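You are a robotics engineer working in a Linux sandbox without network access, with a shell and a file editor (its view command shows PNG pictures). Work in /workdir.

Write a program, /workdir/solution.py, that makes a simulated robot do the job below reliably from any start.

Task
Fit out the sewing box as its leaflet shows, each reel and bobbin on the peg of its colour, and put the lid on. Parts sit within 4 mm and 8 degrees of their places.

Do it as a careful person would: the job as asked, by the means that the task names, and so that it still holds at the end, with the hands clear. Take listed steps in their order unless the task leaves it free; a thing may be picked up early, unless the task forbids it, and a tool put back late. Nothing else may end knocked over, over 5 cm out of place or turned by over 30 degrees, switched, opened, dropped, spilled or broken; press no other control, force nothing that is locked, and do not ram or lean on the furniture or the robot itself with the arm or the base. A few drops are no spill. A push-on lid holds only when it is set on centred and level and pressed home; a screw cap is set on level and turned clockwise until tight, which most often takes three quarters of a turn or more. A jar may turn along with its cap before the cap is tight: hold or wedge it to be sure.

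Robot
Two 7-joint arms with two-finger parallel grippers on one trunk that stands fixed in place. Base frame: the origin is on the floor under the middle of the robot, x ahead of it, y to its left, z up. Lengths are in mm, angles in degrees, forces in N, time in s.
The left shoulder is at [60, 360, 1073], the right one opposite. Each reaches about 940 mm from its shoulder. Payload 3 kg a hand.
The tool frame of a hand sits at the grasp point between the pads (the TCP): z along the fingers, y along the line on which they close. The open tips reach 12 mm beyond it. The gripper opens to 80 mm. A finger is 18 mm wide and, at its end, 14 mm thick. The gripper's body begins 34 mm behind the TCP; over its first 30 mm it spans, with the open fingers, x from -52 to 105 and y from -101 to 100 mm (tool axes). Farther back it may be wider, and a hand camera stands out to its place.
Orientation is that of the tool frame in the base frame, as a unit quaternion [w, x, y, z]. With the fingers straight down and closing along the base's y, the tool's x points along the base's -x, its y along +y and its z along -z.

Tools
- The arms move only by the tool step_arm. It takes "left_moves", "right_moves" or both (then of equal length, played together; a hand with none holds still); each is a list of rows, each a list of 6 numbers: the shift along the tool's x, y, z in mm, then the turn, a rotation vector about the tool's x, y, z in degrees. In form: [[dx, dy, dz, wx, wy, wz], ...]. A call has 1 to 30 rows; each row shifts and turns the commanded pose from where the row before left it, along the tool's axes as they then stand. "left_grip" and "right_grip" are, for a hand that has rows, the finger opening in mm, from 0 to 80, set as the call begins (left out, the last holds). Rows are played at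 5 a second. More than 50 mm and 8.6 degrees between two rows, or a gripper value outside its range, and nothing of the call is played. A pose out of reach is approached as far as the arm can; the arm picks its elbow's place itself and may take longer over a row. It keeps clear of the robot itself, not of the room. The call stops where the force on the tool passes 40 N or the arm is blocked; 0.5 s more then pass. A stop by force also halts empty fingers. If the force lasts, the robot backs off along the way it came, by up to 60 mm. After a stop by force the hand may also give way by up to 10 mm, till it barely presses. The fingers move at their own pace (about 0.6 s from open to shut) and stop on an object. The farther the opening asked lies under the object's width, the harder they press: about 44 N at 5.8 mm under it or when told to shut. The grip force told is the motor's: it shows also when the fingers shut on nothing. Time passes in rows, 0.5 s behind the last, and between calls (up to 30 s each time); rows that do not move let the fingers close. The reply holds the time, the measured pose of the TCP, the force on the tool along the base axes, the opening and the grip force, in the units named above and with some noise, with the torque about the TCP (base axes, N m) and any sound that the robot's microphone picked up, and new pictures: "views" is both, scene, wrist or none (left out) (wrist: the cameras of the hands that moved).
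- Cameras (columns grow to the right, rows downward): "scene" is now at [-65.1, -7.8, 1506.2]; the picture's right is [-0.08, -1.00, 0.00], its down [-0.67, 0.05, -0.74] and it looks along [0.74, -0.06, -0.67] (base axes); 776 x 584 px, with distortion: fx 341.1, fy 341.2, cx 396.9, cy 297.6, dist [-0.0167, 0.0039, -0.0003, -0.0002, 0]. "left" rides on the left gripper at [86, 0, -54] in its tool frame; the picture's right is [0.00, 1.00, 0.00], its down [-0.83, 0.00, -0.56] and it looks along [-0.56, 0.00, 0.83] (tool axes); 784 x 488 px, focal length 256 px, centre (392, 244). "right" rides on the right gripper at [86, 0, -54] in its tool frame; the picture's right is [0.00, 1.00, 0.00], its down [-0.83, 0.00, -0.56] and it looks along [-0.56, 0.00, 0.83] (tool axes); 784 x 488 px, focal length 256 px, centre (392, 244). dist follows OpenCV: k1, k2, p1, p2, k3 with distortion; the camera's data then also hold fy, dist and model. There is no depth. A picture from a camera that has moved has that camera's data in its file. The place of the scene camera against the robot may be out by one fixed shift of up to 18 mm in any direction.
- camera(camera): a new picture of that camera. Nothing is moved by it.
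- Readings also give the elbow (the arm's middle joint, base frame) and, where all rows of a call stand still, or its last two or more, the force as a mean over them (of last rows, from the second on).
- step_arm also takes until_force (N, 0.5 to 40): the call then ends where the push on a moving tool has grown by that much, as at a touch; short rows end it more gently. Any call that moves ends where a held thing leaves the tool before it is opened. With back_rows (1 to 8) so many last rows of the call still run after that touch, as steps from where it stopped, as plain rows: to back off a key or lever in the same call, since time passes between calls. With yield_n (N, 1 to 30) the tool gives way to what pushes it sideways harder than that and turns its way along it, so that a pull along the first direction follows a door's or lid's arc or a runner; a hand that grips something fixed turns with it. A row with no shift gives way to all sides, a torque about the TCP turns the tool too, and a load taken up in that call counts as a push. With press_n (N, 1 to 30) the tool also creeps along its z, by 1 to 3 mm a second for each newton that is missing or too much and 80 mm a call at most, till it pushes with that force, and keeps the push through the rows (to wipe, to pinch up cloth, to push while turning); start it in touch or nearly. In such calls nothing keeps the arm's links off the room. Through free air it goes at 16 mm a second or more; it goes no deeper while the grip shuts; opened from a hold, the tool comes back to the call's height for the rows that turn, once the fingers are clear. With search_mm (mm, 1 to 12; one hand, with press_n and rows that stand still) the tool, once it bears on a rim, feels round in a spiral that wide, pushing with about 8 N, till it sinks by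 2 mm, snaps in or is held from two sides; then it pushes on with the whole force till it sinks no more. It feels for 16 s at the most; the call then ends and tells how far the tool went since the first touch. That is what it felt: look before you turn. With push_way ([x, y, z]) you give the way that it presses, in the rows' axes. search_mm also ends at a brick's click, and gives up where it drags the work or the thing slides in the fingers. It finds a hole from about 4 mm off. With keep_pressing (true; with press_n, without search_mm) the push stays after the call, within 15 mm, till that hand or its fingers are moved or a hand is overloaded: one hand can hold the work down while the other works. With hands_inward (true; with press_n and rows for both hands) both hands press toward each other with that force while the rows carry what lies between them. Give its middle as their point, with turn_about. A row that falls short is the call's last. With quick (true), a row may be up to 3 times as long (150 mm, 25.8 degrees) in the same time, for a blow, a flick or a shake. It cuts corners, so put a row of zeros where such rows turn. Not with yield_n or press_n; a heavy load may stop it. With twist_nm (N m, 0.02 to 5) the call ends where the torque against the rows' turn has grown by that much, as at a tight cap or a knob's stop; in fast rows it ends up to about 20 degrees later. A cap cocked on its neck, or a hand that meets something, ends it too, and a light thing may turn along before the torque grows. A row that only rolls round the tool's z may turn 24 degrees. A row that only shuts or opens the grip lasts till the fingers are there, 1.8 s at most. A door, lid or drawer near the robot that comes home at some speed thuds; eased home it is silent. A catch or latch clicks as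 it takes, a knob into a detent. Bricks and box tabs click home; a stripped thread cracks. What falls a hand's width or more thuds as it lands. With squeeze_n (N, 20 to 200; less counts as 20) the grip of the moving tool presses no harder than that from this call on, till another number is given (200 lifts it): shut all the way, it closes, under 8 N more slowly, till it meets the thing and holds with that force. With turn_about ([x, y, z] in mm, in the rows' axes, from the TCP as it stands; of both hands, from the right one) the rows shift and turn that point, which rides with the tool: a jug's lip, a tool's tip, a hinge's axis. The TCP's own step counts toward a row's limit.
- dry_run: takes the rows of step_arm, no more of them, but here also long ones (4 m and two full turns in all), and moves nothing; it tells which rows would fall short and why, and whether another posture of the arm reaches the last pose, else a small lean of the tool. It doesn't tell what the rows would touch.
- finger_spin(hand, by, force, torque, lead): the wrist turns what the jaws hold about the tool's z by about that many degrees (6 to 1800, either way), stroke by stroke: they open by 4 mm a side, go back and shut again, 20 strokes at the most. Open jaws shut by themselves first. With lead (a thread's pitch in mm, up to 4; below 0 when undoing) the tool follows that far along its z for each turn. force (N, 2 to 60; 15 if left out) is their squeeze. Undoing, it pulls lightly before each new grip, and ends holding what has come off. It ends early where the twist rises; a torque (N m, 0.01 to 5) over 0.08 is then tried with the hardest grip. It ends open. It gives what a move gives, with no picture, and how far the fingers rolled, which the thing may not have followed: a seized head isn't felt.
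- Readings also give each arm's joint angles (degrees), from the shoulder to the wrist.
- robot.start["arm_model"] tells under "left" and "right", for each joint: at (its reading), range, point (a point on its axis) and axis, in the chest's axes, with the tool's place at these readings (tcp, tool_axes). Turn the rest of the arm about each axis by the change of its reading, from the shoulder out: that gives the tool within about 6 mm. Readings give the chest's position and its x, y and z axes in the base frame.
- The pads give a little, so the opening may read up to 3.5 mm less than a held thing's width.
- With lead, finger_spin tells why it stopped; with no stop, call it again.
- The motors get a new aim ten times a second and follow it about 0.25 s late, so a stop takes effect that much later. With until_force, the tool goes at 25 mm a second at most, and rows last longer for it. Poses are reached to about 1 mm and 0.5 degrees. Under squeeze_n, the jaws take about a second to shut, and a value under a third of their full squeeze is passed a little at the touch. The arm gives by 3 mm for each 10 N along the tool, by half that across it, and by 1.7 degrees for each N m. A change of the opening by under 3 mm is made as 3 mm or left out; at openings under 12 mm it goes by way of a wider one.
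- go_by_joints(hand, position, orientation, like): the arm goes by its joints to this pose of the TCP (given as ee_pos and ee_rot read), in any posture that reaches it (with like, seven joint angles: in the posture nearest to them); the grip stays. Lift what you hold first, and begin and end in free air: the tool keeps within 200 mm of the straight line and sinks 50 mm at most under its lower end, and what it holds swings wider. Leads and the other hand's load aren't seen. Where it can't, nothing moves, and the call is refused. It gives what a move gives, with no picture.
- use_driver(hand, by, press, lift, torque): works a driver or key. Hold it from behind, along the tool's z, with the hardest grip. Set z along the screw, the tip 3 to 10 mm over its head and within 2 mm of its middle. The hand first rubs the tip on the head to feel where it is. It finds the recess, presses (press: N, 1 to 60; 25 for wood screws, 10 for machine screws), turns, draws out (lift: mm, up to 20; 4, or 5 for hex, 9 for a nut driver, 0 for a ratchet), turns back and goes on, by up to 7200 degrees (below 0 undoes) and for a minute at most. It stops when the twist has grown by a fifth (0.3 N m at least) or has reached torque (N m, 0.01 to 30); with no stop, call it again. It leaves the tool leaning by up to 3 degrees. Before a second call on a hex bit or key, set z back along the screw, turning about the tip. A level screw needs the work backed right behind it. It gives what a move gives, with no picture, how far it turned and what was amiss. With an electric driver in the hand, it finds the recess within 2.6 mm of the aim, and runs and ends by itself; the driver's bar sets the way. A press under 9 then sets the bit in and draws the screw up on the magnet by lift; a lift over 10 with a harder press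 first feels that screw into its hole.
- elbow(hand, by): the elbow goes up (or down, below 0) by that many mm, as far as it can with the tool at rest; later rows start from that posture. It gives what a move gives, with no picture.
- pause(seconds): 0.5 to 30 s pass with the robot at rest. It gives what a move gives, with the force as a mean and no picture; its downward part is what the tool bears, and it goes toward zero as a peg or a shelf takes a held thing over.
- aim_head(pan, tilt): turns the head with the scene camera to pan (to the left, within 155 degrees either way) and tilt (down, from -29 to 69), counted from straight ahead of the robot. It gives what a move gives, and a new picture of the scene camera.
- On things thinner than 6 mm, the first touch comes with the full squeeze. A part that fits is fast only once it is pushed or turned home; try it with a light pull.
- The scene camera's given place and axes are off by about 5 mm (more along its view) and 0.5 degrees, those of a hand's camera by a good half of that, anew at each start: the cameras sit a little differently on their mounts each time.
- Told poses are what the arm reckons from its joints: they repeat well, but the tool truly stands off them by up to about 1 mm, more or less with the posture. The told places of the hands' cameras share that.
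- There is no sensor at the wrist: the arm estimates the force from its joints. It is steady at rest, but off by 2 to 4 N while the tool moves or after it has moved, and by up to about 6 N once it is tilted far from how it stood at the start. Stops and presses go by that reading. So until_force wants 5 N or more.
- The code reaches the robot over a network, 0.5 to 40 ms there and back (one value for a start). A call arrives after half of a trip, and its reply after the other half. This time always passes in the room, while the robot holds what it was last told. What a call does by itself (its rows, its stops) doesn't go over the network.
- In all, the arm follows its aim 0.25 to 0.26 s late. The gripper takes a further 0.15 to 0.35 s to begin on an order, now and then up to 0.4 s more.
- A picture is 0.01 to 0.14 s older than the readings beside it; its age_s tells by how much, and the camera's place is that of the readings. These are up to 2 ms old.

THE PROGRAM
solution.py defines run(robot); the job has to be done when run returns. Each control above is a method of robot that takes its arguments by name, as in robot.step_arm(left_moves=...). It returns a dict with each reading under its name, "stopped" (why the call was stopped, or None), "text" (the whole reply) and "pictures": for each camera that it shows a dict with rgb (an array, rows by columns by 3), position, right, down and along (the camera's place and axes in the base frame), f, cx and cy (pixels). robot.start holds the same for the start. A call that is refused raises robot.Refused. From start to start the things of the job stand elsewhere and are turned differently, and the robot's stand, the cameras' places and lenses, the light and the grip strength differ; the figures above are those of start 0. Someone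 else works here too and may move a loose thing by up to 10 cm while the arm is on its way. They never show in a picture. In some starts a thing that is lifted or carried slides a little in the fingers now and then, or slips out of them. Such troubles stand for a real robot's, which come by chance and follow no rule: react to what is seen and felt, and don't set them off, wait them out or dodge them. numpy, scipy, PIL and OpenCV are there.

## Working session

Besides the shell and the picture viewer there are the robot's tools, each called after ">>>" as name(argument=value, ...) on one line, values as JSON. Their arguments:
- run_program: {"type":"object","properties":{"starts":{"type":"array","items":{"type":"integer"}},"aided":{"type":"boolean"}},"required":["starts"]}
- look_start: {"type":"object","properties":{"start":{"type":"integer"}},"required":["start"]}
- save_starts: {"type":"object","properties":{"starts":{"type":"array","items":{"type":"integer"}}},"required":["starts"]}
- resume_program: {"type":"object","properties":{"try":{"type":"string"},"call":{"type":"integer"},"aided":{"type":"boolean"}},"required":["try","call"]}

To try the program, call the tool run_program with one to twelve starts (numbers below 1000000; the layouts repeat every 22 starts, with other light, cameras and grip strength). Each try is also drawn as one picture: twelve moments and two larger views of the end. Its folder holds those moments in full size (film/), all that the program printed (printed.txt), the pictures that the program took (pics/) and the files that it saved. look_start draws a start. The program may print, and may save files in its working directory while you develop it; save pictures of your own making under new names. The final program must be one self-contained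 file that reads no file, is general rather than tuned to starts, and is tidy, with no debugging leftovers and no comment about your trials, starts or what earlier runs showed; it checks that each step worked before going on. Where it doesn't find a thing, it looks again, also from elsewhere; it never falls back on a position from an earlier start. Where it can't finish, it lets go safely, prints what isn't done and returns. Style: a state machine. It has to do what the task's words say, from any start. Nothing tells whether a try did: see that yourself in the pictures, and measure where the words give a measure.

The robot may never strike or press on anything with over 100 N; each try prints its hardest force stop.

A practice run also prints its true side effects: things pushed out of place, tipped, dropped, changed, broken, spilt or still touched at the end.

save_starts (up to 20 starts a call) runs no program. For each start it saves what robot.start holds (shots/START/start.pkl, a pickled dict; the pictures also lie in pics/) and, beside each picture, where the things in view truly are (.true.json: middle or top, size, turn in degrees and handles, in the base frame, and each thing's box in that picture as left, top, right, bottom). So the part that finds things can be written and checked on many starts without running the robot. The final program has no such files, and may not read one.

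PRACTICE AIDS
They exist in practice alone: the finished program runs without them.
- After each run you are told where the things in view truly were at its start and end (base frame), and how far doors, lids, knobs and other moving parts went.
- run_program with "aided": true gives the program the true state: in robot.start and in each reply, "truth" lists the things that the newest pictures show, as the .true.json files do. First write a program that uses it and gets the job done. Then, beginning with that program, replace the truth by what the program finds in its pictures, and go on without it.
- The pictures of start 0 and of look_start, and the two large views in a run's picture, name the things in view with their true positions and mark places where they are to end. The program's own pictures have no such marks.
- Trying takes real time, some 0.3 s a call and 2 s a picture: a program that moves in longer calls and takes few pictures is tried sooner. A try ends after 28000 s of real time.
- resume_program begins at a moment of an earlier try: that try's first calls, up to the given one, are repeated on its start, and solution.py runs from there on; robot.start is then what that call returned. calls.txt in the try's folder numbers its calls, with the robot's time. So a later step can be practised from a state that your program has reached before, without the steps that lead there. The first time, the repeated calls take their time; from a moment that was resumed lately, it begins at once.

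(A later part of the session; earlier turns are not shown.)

```bash
cd /workdir; wc -l src/*.py; cat src/p7_job.py
```

```text
    20 src/p0_head.py
   116 src/p1_geometry.py
   188 src/p2_models.py
   220 src/p3_vision.py
   301 src/p4_finding.py
   177 src/p5_arm.py
   257 src/p6_planning.py
   768 src/p7_job.py
  2047 total


# ---------------------------------------------------------------- the job

TABLE_GUESS = 740.0
SURVEY = ((645, 280, 965, 0), (765, 330, 925, 0), (700, 340, 925, -45), (703, 68, 925, -15))
SECOND_SURVEY = ((620, 130, 940, 30), (760, 180, 900, -10), (680, 450, 920, 15), (560, 200, 900, -20))
CLOSE_SURVEY = ((-20, 70, -25), (40, 0, 0), (-20, -70, 25))
SEARCH_ORDER = ('box', 'lid', 'rack', 'holder', 'button tin', 'tape measure', 'pincushion', 'needle case',
                *(colour + ' reel' for colour in PEGS), 'thimble', *(colour + ' bobbin' for colour in PEGS))
LOOKALIKES = ('thimble', 'yellow bobbin')
SEEN = 0.42           # the share of its outline that shows a thing to be where it is expected
FOUND = 0.56          # how well a thing has to be seen where it is not expected
FOUND_AGAIN = 0.62    # the same for a part that may lie any way
SURE = 0.8            # how well a part has to be seen to need no second look
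SEATED = 3.3          # how far a part may be from its place
CENTRED = 2.1         # how far a loose part may be from it without being moved again
DRAW_LIMIT = 42.0     # how far the box may be drawn toward the robot
WELL_IN = 13.0        # from how far in a part cannot fall out
NUDGES = ((0, 0), (1, 0), (-1, 0), (0, 1), (0, -1))
TRIES = 14


class Slipped(Exception):
    """The part has left the fingers."""


class Job:
    """The state machine: each state is a method that gives the next state.

    After the survey, each part of the leaflet goes through
        choose > approach > descend > grasp > carry > align > insert > release > check > accept
    till none is left to choose, and the job comes to its finish. The ways round are:
        draw_box                    the box stands too far off
        make_way, drag, offer       the part lies badly, or something is in its way
        put_back, lay_down          the part does not go in, or cannot be handed over
        back_off, search_again      the part has been moved, has slipped or is not seated
        search_box                  the box has been moved
        review                      a step has not gone smoothly, and may have disturbed earlier ones
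        retreat                     the arm has met something
    """

    def __init__(self, robot):
        self.arms = [Arm(robot, 'left'), Arm(robot, 'right')]
        self.models = {name: Thing(name, solids) for name, solids in catalogue().items()}
        self.steps = leaflet()
        self.things, self.fitted, self.lifted, self.tries = {}, [], set(), collections.Counter()
        self.table, self.ground = TABLE_GUESS, np.full(MAP, TABLE_GUESS + 80, np.float32)
        self.box_start = self.extent = None
        self.arm = self.part = self.plan = self.receiver = self.seat = None
        self.hold = self.sight = self.held_shape = self.offered = None
        self.levels, self.jammed, self.shaken, self.box_seen = [], False, False, True

    # ------------------------------------------------------------ what is where

    @property
    def step(self):
        return self.steps[self.part.name]

    def others(self, *things):
        names = [thing.name for thing in things]
        return [thing for name, thing in self.things.items() if name not in names]

    def assembly(self):
        return [self.things[name] for name in ('box', *self.fitted)]

    def next_step(self):
        return next((name for name in self.steps if name not in self.fitted), None)

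    def due(self, part):
        """Tells whether the part can have got to its place."""
        return part.name == self.next_step() and part.name in self.lifted

    def seat_of(self, part):
        step = self.steps[part.name]
        return self.things[step.receiver].pose @ step.seat

    def at_seat(self, part, margin):
        return norm(part.place - part.at(self.seat_of(part)).place) < margin and lean_of(part.pose) < 6

    def riders(self, part):
        """The short dividers that have to come out of the box before this part can go in."""
        shorts = [self.things[name] for name in SLOTS if name != part.name] if part.name == 'long divider' else []
        return [short for short in shorts
                if (abs(apply(inverse(self.things['box'].pose), short.place)[:2]) < INSIDE).all()]

    def aloft(self, at):
        return at[2, 3] > self.table + 150

    def forecourt(self):
        """The spot in front of the box where things are best set down."""
        return self.box_start - (DRAW_LIMIT + 130, 0, 0)

    def map_ground(self):
        corners = np.vstack([thing.corners() for thing in self.others()])
        self.extent = corners if self.extent is None else np.vstack([self.extent, corners])
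        self.ground = ground_map(self.extent, self.table)

    def room_to_draw(self):
        """How far the box can still be drawn toward the robot, and the thing that it then comes up to."""
        box, loose = self.things['box'], self.others(*self.assembly())
        left = int(DRAW_LIMIT - norm((box.place - self.box_start)[:2]))
        for distance in range(left):
            points = apply(pose(-distance - 1) @ box.pose, box.skin)
            points = points[points[:, 0] < points[:, 0].min() + 15]
            for thing in loose:
                if gap(points, [thing]) < 6:
                    return distance, thing
        return max(left, 0), None

    def plans(self, part, grip, targets):
        return plans(part, grip, targets, self.others(part), self.arms, self.ground)

    def plan_fitting(self, part, giver=None):
        """How a hand can take the part, as it stands or from the giver's hand, and fit it; or None."""
        step, others = self.steps[part.name], self.others(part, giver) + [giver] if giver else self.others(part)
        arms = [arm for arm in self.arms if not giver or arm.side != giver.name]
        target = step.grip.twins(self.seat_of(part))
        return next(plans(part, step.grip, [target], others, arms, self.ground, step.fall), None)

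    def table_targets(self, part, turn):
        """Targets on bare table in front of the box, at which the part lies turned over by this angle."""
        box = self.things['box']
        drawn = box.at(pose(self.box_start[0] - DRAW_LIMIT - box.place[0]) @ box.pose)
        spins = range(0, 360, 20) if part.round and turn % 180 == 0 else (0,)
        ways = np.array([pose(yaw=spin) @ part.rest(turn + lean, self.table)
                         for lean in part.leans(turn) for spin in spins])
        targets = []
        for headed in (pose(yaw=yaw) @ ways for yaw in (range(0, 360, 45) if len(spins) == 1 else (0,))):
            spots = free_spots(part, headed[0], self.others(part) + [drawn], self.ground, self.forecourt())
            targets += [spot @ headed for spot in itertools.islice(spots, 4)]
        return targets

    def set_asides(self, part):
        return self.plans(part, self.steps[part.name].grip, self.table_targets(part, 0))

    def turnovers(self, part):
        """The ways for one hand to hold a flat divider up on its edge for the other, the best first."""
        end, found = min(part.size[1] / 2 - 9, 40), []
        for arm, heading, offset in itertools.product(self.arms, ALONG, (end, -end)):
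            grip = edge_grip(part, -90 * np.sign(part.pose[2, 0]), (heading,), (offset,))
            plan = next(plans(part, grip, [part.pose[None]], self.others(part), [arm], self.ground), None)
            if plan:
                offer = max(arm.offers, key=lambda tool: (tool @ inverse(plan.hold))[2, 2])
                plan.goal = offer @ inverse(plan.hold)
                taking = self.plan_fitting(part.at(plan.goal), Thing(arm.side, hand_solids(22), offer))
                if taking:
                    found.append((plan.cost + taking.cost, plan))
        return [plan for _, plan in sorted(found, key=first)]

    def relays(self, part, turns):
        """Moves onto bare table, from where the part can be fitted or at least be brought to an earlier turn."""
        for k, turn in enumerate(turns):
            targets = self.table_targets(part, turn)
            for grip in grips(part, self.steps[part.name]):
                for plan in self.plans(part, grip, targets):
                    rested = part.at(plan.rest)
                    if (self.plan_fitting(rested) if rested.upright else
                            part.name in SLOTS and self.turnovers(rested) or any(self.relays(rested, turns[:k]))):
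                        yield plan

    def remedies(self, part):
        """Moves, of the part or of others, that may help where no one grip takes the part to its place."""
        step, seat, blocker = self.steps[part.name], self.seat_of(part), self.room_to_draw()[1]
        loose = [thing for thing in self.others(part, *self.assembly())
                 if thing.name in self.steps and not self.tries[thing.name, part.name]]
        for rider in self.riders(part):
            yield from self.set_asides(rider)
        if step.loose and lean_of(part.pose) < 45 and norm((part.place - seat[:3, 3])[:2]) < 25:
            turn = yaw_of(seat @ inverse(part.pose)) * (step.grip.symmetry == 360)
            goal = screw([*(seat - part.pose)[:2, 3], 0, 0, 0, turn], part.pose[:3, 3]) @ part.pose
            yield from self.plans(part, fingertips(part), [goal[None]])
        if part.name in SLOTS and not part.upright:
            yield from self.turnovers(part)
        if part.name in SLOTS and part.upright and blocker in loose:
            yield from self.set_asides(blocker)
        yield from self.relays(part, part.turns)
        if part.upright and blocker in loose:
            yield from self.set_asides(blocker)
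        for goal in roomier(part, self.others(part), self.arms, self.ground):
            yield from self.plans(part, fingertips(part), [goal[None]])
        for thing in sorted(loose, key=lambda thing: norm(thing.place - part.place)):
            if norm(thing.place - part.place) < 120 and thing.name not in SLOTS:
                yield from self.set_asides(thing)

    # ------------------------------------------------------------ moving

    def holding(self):
        return 0.6 * self.plan.grip.width - 1 < self.arm.opening < self.plan.grip.width + 4

    def mind_part(self):
        if self.hold is not None:
            self.part.pose = self.arm.pose @ inverse(self.hold)
            if not self.holding():
                raise Slipped

    def move(self, *poses, **options):
        """Tells whether nothing stopped the arm."""
        free = self.arm.follow(poses, **options)
        self.mind_part()
        return free

    def use(self, arm):
        """Sends the arm last used home, if another is to work or if its shoulder has wound up."""
        if self.arm and (self.arm is not arm or max(abs(self.arm.joints[0]), abs(self.arm.joints[2])) > 100):
            self.travel(self.arm.home, 80)
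            self.arm.swing(self.arm.home)
        self.arm = arm

    def arm_near(self, point):
        return self.arms[int(point[1] < 0)] if abs(point[1]) > 100 else self.arm

    def travel(self, goal, opening=None, land=True):
        """Goes up, over whatever stands in the way, and, if it is to land, all the way down to the goal.

        A held part is carried high enough to pass even if it sags and tips between the fingers.
        """
        arm = self.arm
        path, points = arm.path(goal), hand_skin(round(max(arm.opening, opening or 0)))
        if self.hold is None:
            heights = relief(self.others(), np.maximum(self.ground, self.table + 40), 15) + 15
        else:
            load = apply(inverse(self.hold), thinned(self.part.skin, 5))
            heights = relief(self.others(self.part), self.ground, 15) + 10 + 0.25 * float(norm(load).max())
            points = np.vstack([points, load])
        levels = ndimage.maximum_filter1d(path[:, 2, 3] + rise_needed(heights, path, points), 5)
        levels = np.minimum(np.maximum.accumulate(levels), np.maximum.accumulate(levels[::-1])[::-1])
        path[:, 2, 3] = np.maximum(path[:, 2, 3], levels)
        if not ((path[0, 2, 3] < arm.pose[2, 3] + 1 or self.move(path[0], stride=15))
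                and self.move(*path[1:], opening=opening)
                and (not land or path[-1, 2, 3] < goal[2, 3] + 1 or self.move(goal, until_force=12))):
            raise Hindered

    def take_back(self):
        """The divider that was offered is the giver's again."""
        self.arm, self.plan, self.hold, self.offered = self.offered.arm, self.offered, self.offered.hold, None
        del self.things[self.arm.side]

    def tool_at(self, x, y, z, roll=0, pitch=0):
        """The tool pose that holds the part this far from where it is to go, in the receiver's axes."""
        base, seat = (self.receiver.pose, self.seat) if self.receiver else (np.eye(4), self.plan.goal)
        return base @ screw([x, y, z, roll, pitch, 0], seat[:3, 3]) @ seat @ self.hold

    def entry(self):
        return self.step.entry if self.receiver else 8.0

    # ------------------------------------------------------------ looking

    def look(self):
        view = self.arm.look()
        self.mind_part()
        return view

    def look_around(self, arm, viewpoints):
        self.use(arm)
        views = []
        for x, y, z, yaw in viewpoints:
            self.travel(arm.drawn_in(tool_pose((x, y * arm.sign, z), yaw * arm.sign, 0)), 80, land=False)
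            views.append(self.look())
        return views

    def circle(self, thing):
        """Looks at the thing from all sides."""
        point, arm = thing.place, self.arm_near(thing.place)
        yaws = arm.sign * arm.bearing(point) - 45 + np.linspace(125, -125, 5)
        x, y, z = point[0], point[1] * arm.sign, max(self.table + 110, thing.corners()[:, 2].max() + 85)
        return self.look_around(arm, [(*apply(pose(x, y, z, yaw), (-50, 0, 0)), yaw) for yaw in yaws])

    def place(self, thing, at):
        """Takes note of where a thing is, and with a part of the box of all that is in it."""
        change = at @ inverse(thing.pose)
        for moved in self.assembly() if thing in self.assembly() else [thing]:
            moved.pose = change @ moved.pose

    def locate(self, thing, views, shift, rise=0.0):
        """Corrects where a thing is, looking wider if it matches poorly. Tells whether it is seen.

        The box and the rack have edges that run close beside each other, so their fit is begun at several places.
        """
        drift, nudges = 0, NUDGES[:1]
        if thing in self.assembly():
            drift, nudges = self.things['box'].pose[2, 3] - self.table, NUDGES
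        far, *nears = (thing.at(pose(*nudge, -drift) @ thing.pose) for nudge in ((0, 0), *nudges))
        best = max(((fit(near, views, self.others(), thing.freedoms(shift, rise)) - 0.01 * any(nudge), near)
< truncated lines 295-470 >
..., None
        self.fitted = [name for name in self.fitted if name != self.part.name]
        self.tries[self.part.name, wanted.name] += 1
        return self.approach

    def draw_box(self):
        """Hooks the fingers behind the front wall and draws the box closer, so that the hands reach all of it."""
        self.tries['draw'] += 1
        box, distance, points = self.things['box'], self.room_to_draw()[0], hand_skin(30)
        hooks = np.array([tool_pose((-45, 0, LIP_TOP + 5), yaw, tilt)
                          for yaw in (0, 180) for tilt in range(-20, 21, 5)])
        costs = np.abs(angles_of(hooks)[1]) / 5
        for things, shift in ((self.others(), 0), (self.others(*self.assembly()), distance + 10)):
            reliefs = {margin: relief(things, self.ground, margin) for margin in MARGINS}
            costs = costs + rate_poses(pose(-shift) @ box.pose @ hooks, self.arms, reliefs, points)[0]
        if np.isinf(costs.min()):
            return self.choose
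        arm, k = np.unravel_index(costs.argmin(), costs.shape)
        fingers = apply(hooks[k], points)
        play = fingers[fingers[:, 2] < LIP_TOP, 0].min() + INSIDE[0]
        self.use(self.arms[arm])
        self.travel(raised(box.pose @ hooks[k], 70), 30)
        view = self.look()
        if not self.locate(box, [view], 2, 1):
            self.locate_box(box, [view])
        elif self.move(box.pose @ hooks[k], until_force=8):
            start = self.arm.pose
            self.move(pose(-distance - play) @ start, stride=4, until_force=20)
            for thing in self.assembly():
                thing.pose = pose(min(self.arm.pose[0, 3] - start[0, 3] + play, 0)) @ thing.pose
            self.move(pose(4) @ self.arm.pose)
        self.move(raised(self.arm.pose, 80))
        self.locate(box, [self.look()], 3, 1)
        return self.choose

    def approach(self):
        """Comes down on the part, and looks twice on the way."""
        part, hold = self.part, self.plan.hold
        part.pose = self.plan.start
        self.use(self.plan.arm)
        self.travel(raised(part.pose @ hold, 80), self.plan.opening)
        views = [self.look()]
        if not self.locate(part, views, 3):
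            return self.back_off
        above = np.clip(part.corners()[:, 2].max() + 16 - (part.pose @ hold)[2, 3], 10, 35)
        if not self.move(raised(part.pose @ hold, above), until_force=10):
            return self.back_off
        views.append(self.look())
        if presence(part, views[1:], self.others()) < 0.4 or not self.locate(part, views, 1, 1):
            return self.back_off
        self.move(raised(part.pose @ hold, above - 3))
        return self.descend

    def descend(self):
        """Goes the last of the way to the part by feel."""
        goal = self.part.pose @ self.plan.hold
        self.move(goal, stride=3, until_force=8)
        if norm(self.arm.pose[:3, 3] - goal[:3, 3]) > 3:
            return self.back_off
        return self.grasp if self.plan.grip.width else self.drag

    def drag(self):
        """Presses on the part and draws it along."""
        arm, part, goal = self.arm, self.part, self.plan.goal
        self.move(raised(arm.pose, -25), stride=1, until_force=5)
        end = goal @ inverse(self.plan.start) @ arm.aim
        self.move(*[arm.aim] * 6, end, stride=max(norm((end - arm.aim)[:3, 3]) / 20, 1.5), press_n=5)
        arm.aim = arm.pose.copy()
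        self.move(raised(arm.pose, 20), stride=4)
        self.move(raised(arm.pose, 60), opening=80)
        part.pose = goal
        return self.check

    def back_off(self):
        """The hand is empty: lifts it clear."""
        self.hold = None
        self.arm.shunned.append(self.plan.start @ self.plan.hold)
        self.move(raised(self.arm.pose, 60), stride=10)
        return self.lay_down if self.offered else self.search_again

    def grasp(self):
        """Shuts the fingers, makes sure that they hold the part, and looks how it lies in them."""
        part, arm = self.part, self.arm
        arm.grip(0, squeeze_n=20 if self.step.soft else 200)
        if not self.holding():
            arm.grip(self.plan.opening)
            return self.back_off
        if self.offered:
            giver = self.offered.arm
            giver.grip(40)
            giver.follow([giver.pose @ pose(z=-110)], stride=15)
            self.offered = None
            del self.things[giver.side]
            giver.withdraw()
        view, across = self.look(), arm.pose[:3, 1]
        part.pose = pose(*across * (across @ (arm.pose[:3, 3] - (part.pose @ self.plan.hold)[:3, 3]))) @ part.pose
        self.held_shape = part.squashed((arm.opening + 1) / self.plan.grip.width) if self.step.soft else part
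        fit(self.held_shape, [view], self.others(), [(*0.4 * across, 0, 0, 0), *part.freedoms(0.3)], 1, arm.pose[:3, 3])
        self.plan.start = part.pose = self.held_shape.pose
        self.hold, self.sight = inverse(part.pose) @ arm.pose, self.sight_in_hand(view, part.pose)
        self.lifted.add(part.name)
        self.seat = inverse(self.receiver.pose) @ self.plan.goal if self.receiver else None
        return self.offer if self.aloft(self.plan.goal) else self.carry

    def offer(self):
        """Holds a divider that lay flat up on its edge, for the other hand to take."""
        arm, part = self.arm, self.part
        self.move(raised(arm.pose, 15), stride=4)
        self.travel(arm.home)
        there = arm.reach_out(self.plan.goal @ self.plan.hold)
        self.mind_part()
        self.things[arm.side] = arm.hand(arm.side)
        self.offered, self.plan = self.plan, self.plan_fitting(part, self.things[arm.side]) if there else None
        self.hold, self.receiver = None, self.things['box']
        if not self.plan:
            return self.lay_down
        self.arm, part.pose = self.plan.arm, self.plan.start
        self.travel(raised(part.pose @ self.plan.hold, 30), self.plan.opening)
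        return self.descend

    def lay_down(self):
        """The other hand could not take the divider: it goes back to where it lay."""
        self.use(self.offered.arm)
        self.arm.withdraw()
        self.take_back()
        self.arm.shunned.append(self.plan.start @ self.plan.hold)
        return self.put_back

    def carry(self):
        """Lifts the part and takes it to well over its place."""
        self.move(raised(self.arm.pose, 15), stride=4)
        self.travel(self.tool_at(0, 0, self.entry() + 40))
        self.tries['insert'] = 0
        return self.align

    def align(self):
        """Looks from two heights, and brings the part just over its place."""
        self.move(self.tool_at(0, 0, self.entry() + 40), stride=10, until_force=10)
        views = [self.look()]
        self.follow_slide(views[0])
        if self.receiver and not self.locate_box(self.receiver, views):
            return self.put_back
        if norm((self.tool_at(0, 0, 0) - self.arm.pose)[:2, 3]) > 15:
            return self.carry
        interlocking = self.receiver and self.part.name in (*SLOTS, 'rack')
        if interlocking and self.tries[self.part.name] < 4 and self.doubtful(views):
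            self.shaken = True
            return self.put_back
        self.move(self.tool_at(0, 0, self.entry() + 8), stride=10, until_force=10)
        views.append(self.look())
        self.follow_slide(views[1])
        if self.receiver and not self.step.press:
            self.locate(self.receiver, views, 0.7, 1)
        return self.insert

    def insert(self):
        """Lowers the part by feel. Where it catches, aims again, each time a little to another side.

        A part that jams when it is well in is let go, to settle: pulling it out might lift the box.
        """
        arm, entry, fall = self.arm, self.entry(), self.plan.fall
        nudge = pose(*apply(pose(yaw=angles_of(arm.pose)[0]), (*NUDGES[self.tries['insert']], 0)))
        lead = self.receiver and self.step.lead or ((0, 0, entry + 3), (0, 0, max(entry - 10, fall)))
        way = [nudge @ self.tool_at(*mark) for mark in (*lead, (0, 0, fall))]
        if self.move(way[0], until_force=10) and self.move(*way[1:-1], stride=1.3, until_force=8):
            self.move(way[-1], stride=2.5, until_force=8)
        self.tries['insert'] += 1
        shortfall = arm.pose[2, 3] - way[-1][2, 3]
        self.jammed = shortfall > 3
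        if shortfall < max(2.4 + 0.4 * self.tries['insert'], entry - fall - WELL_IN):
            return self.release
        if not self.receiver and self.tries['insert'] > 2:
            return self.release
        self.shaken = True
        self.move(raised(arm.pose, max(way[0][2, 3] - arm.pose[2, 3], 0) + 5), stride=1.5)
        return self.align if self.tries['insert'] < len(NUDGES) else self.put_back

    def put_back(self):
        """The part will not go in as it is held: takes it back to where it stood, or to the table, for a new grip."""
        part, plan = self.part, self.plan
        self.arm.shunned.append(plan.goal @ plan.hold)
        if self.aloft(plan.start):
            rest = pose(yaw=yaw_of(plan.goal)) @ part.rest(0, self.table)
            plan.start = next(free_spots(part, rest, self.others(part), self.ground, self.forecourt())) @ rest
        self.receiver, plan.goal, plan.fall = None, plan.start, 0.0
        return self.carry

    def release(self):
        """Presses the part home if it needs that, lets go and rises."""
        arm = self.arm
        if self.receiver and self.step.press:
            self.move(raised(arm.pose, -9), stride=1.2, until_force=self.step.press)
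            self.move(raised(arm.pose, 0.5))
        self.part.pose = self.tool_at(0, 0, 0) @ inverse(self.hold)
        self.hold = None
        arm.grip(self.plan.opening)
        self.move(raised(arm.pose, 30), stride=5)
        self.move(raised(arm.pose, 45), opening=80)
        return self.check

    def check(self):
        """Looks whether the part is where it was meant to go."""
        if self.jammed or self.plan.grip is not self.step.grip:
            return self.search_again
        views = [self.look()]
        if norm(self.part.place - self.part.at(self.seat_of(self.part)).place) < 20:
            return self.accept if self.sits(self.part, views) else self.search_again
        return self.choose if self.locate(self.part, views, 2) else self.search_again

    def accept(self):
        """The part is seen at its place: the step is done."""
        self.part.pose = self.seat_of(self.part)
        self.fitted.append(self.part.name)
        self.tries['retreat'] = 0
        self.shaken |= self.tries[self.part.name] > 1
        for arm in self.arms:
            arm.shunned.clear()
        return self.choose

    def review(self):
        """Looks into the box from all sides. Steps whose parts are seen out of place are to be done again."""
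        self.shaken = False
        views = self.circle(self.things['box'])
        if self.locate_box(self.things['box'], views):
            for part in self.doubtful(views):
                score, at = self.find_again(part, views)
                if score > FOUND_AGAIN and not self.at_seat(part.at(at), SEATED + 1):
                    self.fitted.remove(part.name)
                    self.enter(part.name, at, views)
        return self.choose

    def search_again(self):
        """The part is not where it was thought to be: looks around there, then all over the table."""
        part, arm = self.part, self.arm_near(self.part.place)
        x, y = np.clip(part.place[0], 600, 750), part.place[1] * arm.sign
        for arms, viewpoints in (([arm], [(x + dx, y + dy, 900, yaw) for dx, dy, yaw in CLOSE_SURVEY]),
                                 (self.arms, SURVEY), (self.arms, SECOND_SURVEY)):
            views = [view for arm in arms for view in self.look_around(arm, viewpoints)]
            self.review_neighbours(part, views)
            if self.due(part) and self.sits(part, nearest_views(views, self.seat_of(part)[:3, 3])):
                return self.accept
            score, at = self.find_again(part, views)
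            if score > SEEN and (score < SURE or not part.at(at).upright or part.name in (*SLOTS, 'tape measure')):
                views = self.circle(part.at(at))
                score, at = max((score - 0.1, at), self.find_again(part.at(at), views), key=first)
            if score > FOUND_AGAIN:
                self.enter(part.name, at, views)
                self.map_ground()
                return self.choose
        return self.give_up(f'not found: {part.name}')

    def search_box(self):
        """The box was not where it was thought to be: looks all over the table."""
        for viewpoints in (SURVEY, SECOND_SURVEY):
            views = [view for arm in self.arms for view in self.look_around(arm, viewpoints)]
            box = self.things['box']
            if self.locate_box(box, nearest_views(views, box.place)) or self.find_box(views):
                self.box_seen = True
                self.map_ground()
                return self.choose
        return self.give_up('not found: box')

    def retreat(self):
        """Something unforeseen has stopped the arm: lifts the hand clear, and begins the step anew."""
        self.tries['retreat'] += 1
        if self.tries['retreat'] > 4 or self.extent is None:
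            return self.give_up('the arm is hindered')
        with contextlib.suppress(Hindered):
            self.move(raised(self.arm.pose, 50), stride=10)
        if self.offered:
            return self.lay_down
        if self.hold is None and self.plan:
            self.arm.shunned.append(self.plan.start @ self.plan.hold)
        return self.choose if self.hold is None else self.put_back

    def give_up(self, reason):
        print(f'Stopped, {reason}. Not done: {", ".join(name for name in self.steps if name not in self.fitted)}.')
        return self.finish

    def finish(self):
        """Sets down whatever is still held, and takes the hand away."""
        if self.offered:
            self.take_back()
        arm = self.arm
        if self.hold is not None:
            self.hold = None
            with contextlib.suppress(Hindered):
                self.move(raised(arm.pose, self.table + 12 - arm.pose[2, 3]), stride=5, until_force=6)
            arm.grip(self.plan.opening)
            self.move(raised(arm.pose, 60), stride=10)
        self.travel(arm.home, 80)

    def advance(self, state):
        """Runs a state and gives the next one, which is a recovery if the state is cut short."""
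        try:
            return state()
        except Slipped:
            return self.back_off
        except (Hindered, self.arms[0].robot.Refused):
            return None if state == self.finish else self.retreat
        except Exception as error:
            return None if state == self.finish else self.give_up(f'{state.__name__} failed with {error!r}')


def run(robot):
    job = Job(robot)
    state = job.survey
    while state:
        state = job.advance(state)
```

```bash
cd /workdir; sed -n 284,474p src/p7_job.py
```

```text
        best = max(((fit(near, views, self.others(), thing.freedoms(shift, rise)) - 0.01 * any(nudge), near)
                    for nudge, near in zip(nudges, nears)), key=first)
        if best[0] < 0.65:
            best = max(best, (fit(far, views, self.others(), thing.freedoms(5, rise)) - 0.08, far), key=first)
        seen = best[0] > SEEN and presence(best[1], views, self.others()) > 0.4
        if seen:
            self.place(thing, best[1].pose)
        if seen and thing.name == 'box':
            self.levels.append(thing.pose[2, 3])
            self.table = np.median(self.levels)
        return seen

    def find_box(self, views):
        """Searches the views for the box with all that is in it. Tells whether it is found."""
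        box = self.things['box']
        filled = box.at(box.pose)
        filled.marks = box.marks | {'walnut'}
        filled.solids = [Solid(apply(inverse(box.pose) @ thing.pose, solid.corners), solid.stuff)
                         for thing in self.assembly() for solid in thing.solids]
        score, at = search(filled, views, self.others(*self.assembly()), self.table)
        if score > FOUND:
            self.place(box, at @ pose(yaw=180 * (abs(yaw_of(inverse(at) @ box.pose)) > 90)))
        return score > FOUND

    def locate_box(self, thing, views):
        """Locates the box or the rack in it, however far the box has been moved. Tells whether it is seen."""
        self.box_seen = (self.locate(thing, views, 2, 1) or presence(thing, views, self.others()) > 0.6
                         or self.find_box(views))
        return self.box_seen

    def sits(self, part, views):
        """Tells whether the part is seen at its place. The lid hides the box, but is only down if it is on."""
        step = self.steps[part.name]
        if not step.press:
            self.locate(self.things[step.receiver], views, 1, 1)
        seated, near, far = (part.at(self.seat_of(part)) for _ in range(3))
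        freedoms = seated.freedoms(1.5, 1.5, min(120 / part.size.max(), 2))
        support, trial = fit(near, views, self.others(), freedoms), near
        if len(views) > 1:
            support, trial = max((support, near), (fit(far, views, self.others(), 3 * freedoms) - 0.08, far), key=first)
        if support < 0.35 or support < 0.85 and presence(trial, views, self.others()) < 0.58:
            return False
        if step.press:
            return trial.pose[2, 3] < self.table + step.seat[2, 3] + 1.9
        if step.loose and self.tries[part.name] < 3 and norm((trial.place - seated.place)[:2]) > CENTRED:
            return False
        return self.at_seat(trial, SEATED)

    def doubtful(self, views):
        """Of the fitted parts that could come out of place, those that are not seen at their places."""
        parts = [self.things[name] for name in self.fitted if name in SLOTS or self.steps[name].loose]
        return [part for part in parts if not self.sits(part, views)]

    def enter(self, name, at, views):
        """Takes note of a thing that has been found."""
        known = self.things.get(name)
        thing = self.things[name] = self.models[name].at(at)
        if name == 'box':
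            fit(thing, nearest_views(views, thing.place), [], thing.freedoms(2, 4))
            self.table = thing.pose[2, 3]
        elif name == 'lid' and abs(yaw_of(at)) > 90:
            thing.pose = at @ pose(yaw=180)
        elif name == 'tape measure' and thing.upright:
            thing.pose = at @ pose(yaw=yaw_of(inverse(at) @ known.pose) if known else 0)
            thing.pose = thing.pose @ pose(yaw=tab_heading(thing, nearest_views(views, thing.place, 5)))
        elif name == 'holder':
            thing.solids = holder_solids(False)
            for divider, x in SLOTS.items():
                self.things[divider] = self.models[divider].at(at @ pose(x, 0, SLOT_FLOOR))

    def find_all(self, views, least=FOUND):
        """Searches the views for all things, standing on the table. Gives the names of those that are not found."""
        self.things = {}
        for name in SEARCH_ORDER:
            score, at = search(self.models[name], views, self.others(), self.table)
            if score > least:
                self.enter(name, at, views)
        return [name for name in SEARCH_ORDER if name not in self.things]

    def tell_apart(self, views):
        """Swaps the two things that look alike if they fit better in each other's places."""
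        pair = [self.things[name] for name in LOOKALIKES]
        ways = [[thing.at(other.pose) for thing, other in zip(pair, pair[::order])] for order in (1, -1)]
        best = max(ways, key=lambda way: sum(settle(thing, views, self.others(*pair)) for thing in way))
        self.things.update(zip(LOOKALIKES, best))

    def find_again(self, part, views):
        """Searches the views for a part, lying any way and anywhere. Gives how well it is seen, and its pose."""
        others = self.others(part)
        best = (0.0, part.pose) if part.name in SLOTS else search(part, views, others, self.table)
        return best if best[0] > SURE else max(best, hunt(part, views, others, self.table), key=first)

    def review_neighbours(self, part, views):
        """Corrects where the things around a lost part are, since it may have struck them."""
        for thing in self.others(part, *self.assembly()[1:]):
            if norm(thing.place - part.place) < 130 and not self.locate(thing, nearest_views(views, thing.place), 2):
                score, at = self.find_again(thing, views) if thing.name in self.steps else (0, None)
                if score > SURE:
                    self.enter(thing.name, at, views)

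    def sight_in_hand(self, view, start, scale=1.0):
        """Fits the held part to the view, beginning at this pose. Gives the share of its outline that is seen,
        and its pose in the tool frame."""
        tool, across, trial = self.arm.pose, self.arm.pose[:3, 1], self.held_shape.at(start)
        along, spin = np.cross(across, (0, 0, 1)), 0.0 if trial.round and trial.upright else 0.5
        freedoms = np.array([(0, 0, 1.5, 0, 0, 0), (*0.4 * along, 0, 0, 0), (*0.3 * across, 0, 0, 0),
                             (0, 0, 0, *1.5 * across), (0, 0, 0, *0.4 * along), (0, 0, 0, 0, 0, spin)])
        return fit(trial, [view], self.others(), scale * freedoms, 1.5, tool[:3, 3]), inverse(tool) @ trial.pose

    def follow_slide(self, view):
        """Takes note of how the part has moved between the fingers, if it clearly has."""
        tool, (support, before), shape = self.arm.pose, self.sight, self.held_shape
        unmoved = self.sight_in_hand(view, tool @ before, 0.05)[0]
        if unmoved >= 0.85 * support:
            return
        swing = min(1500 / norm(self.part.corners() - tool[:3, 3]).max(), 20)
        sights = [self.sight_in_hand(view, screw([0, 0, -sink, *angle * tool[:3, 1]], tool[:3, 3]) @ tool @ before)
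                  for sink in range(0, 17, 4) for angle in np.linspace(-swing, swing, 7)]
        least = max(unmoved + 0.15, 0.6 * support, max(map(first, sights)) - 0.06)
        rival = shape.at(tool @ before)
        moved, sight = max(((presence(shape.at(tool @ sight[1]), [view], self.others(), [rival]), sight)
                            for sight in sights if sight[0] > least), key=first, default=(0, None))
        if moved > 0.6:
            self.hold, self.sight = self.hold @ before @ inverse(sight[1]), sight
            self.mind_part()

    # ------------------------------------------------------------ states

    def survey(self):
        """Finds all things of the job, with a second round of looks if any is missing."""
        for arm in self.arms:
            self.arm = arm
            arm.swing(arm.home)
            self.travel(arm.home, 80)
        self.arm, views = None, []
        for arm in self.arms:
            views += self.look_around(arm, SURVEY)
            arm.calibrate(views[-len(SURVEY):])
        missing = self.find_all(views)
        if missing:
            for arm in self.arms[::-1]:
                views += self.look_around(arm, SECOND_SURVEY)
            missing = self.find_all(views) and self.find_all(views, SEEN)
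        if missing:
            return self.give_up(f'not found: {", ".join(missing)}')
        self.tell_apart(views)
        self.box_start = self.things['box'].place
        self.map_ground()
        return self.choose

    def choose(self):
        """Takes up the next step of the leaflet, and picks a hand and a grip for it."""
        name = self.next_step()
        if name is None:
            return self.finish
        if not self.box_seen:
            return self.search_box
        if self.shaken and self.fitted:
            return self.review
        all_upright = all(thing.upright for thing in self.others())
        if 'thimble' not in self.fitted and all_upright and self.tries['draw'] < 5 and self.room_to_draw()[0] >= 6:
            return self.draw_box
        self.tries[name] += 1
        if self.tries[name] > TRIES:
            return self.give_up(f'the {name} would not go in')
        self.part, self.receiver = self.things[name], self.things[self.steps[name].receiver]
        ready = (self.part.upright or name in SLOTS) and not self.riders(self.part)
        self.plan = self.plan_fitting(self.part) if ready else None
        return self.approach if self.plan else self.make_way

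    def make_way(self):
        """No one grip takes the part to its place: first moves it, or what is in its way."""
        wanted = self.part
        self.plan = next(self.remedies(wanted), None)
        if not self.plan:
            return self.give_up(f'no grip takes the {wanted.name} to its place')
        self.part, self.receiver = self.plan.part, None
        self.fitted = [name for name in self.fitted if name != self.part.name]
        self.tries[self.part.name, wanted.name] += 1
        return self.approach

    def draw_box(self):
        """Hooks the fingers behind the front wall and draws the box closer, so that the hands reach all of it."""
        self.tries['draw'] += 1
        box, distance, points = self.things['box'], self.room_to_draw()[0], hand_skin(30)
        hooks = np.array([tool_pose((-45, 0, LIP_TOP + 5), yaw, tilt)
                          for yaw in (0, 180) for tilt in range(-20, 21, 5)])
        costs = np.abs(angles_of(hooks)[1]) / 5
        for things, shift in ((self.others(), 0), (self.others(*self.assembly()), distance + 10)):
            reliefs = {margin: relief(things, self.ground, margin) for margin in MARGINS}
            costs = costs + rate_poses(pose(-shift) @ box.pose @ hooks, self.arms, reliefs, points)[0]
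```

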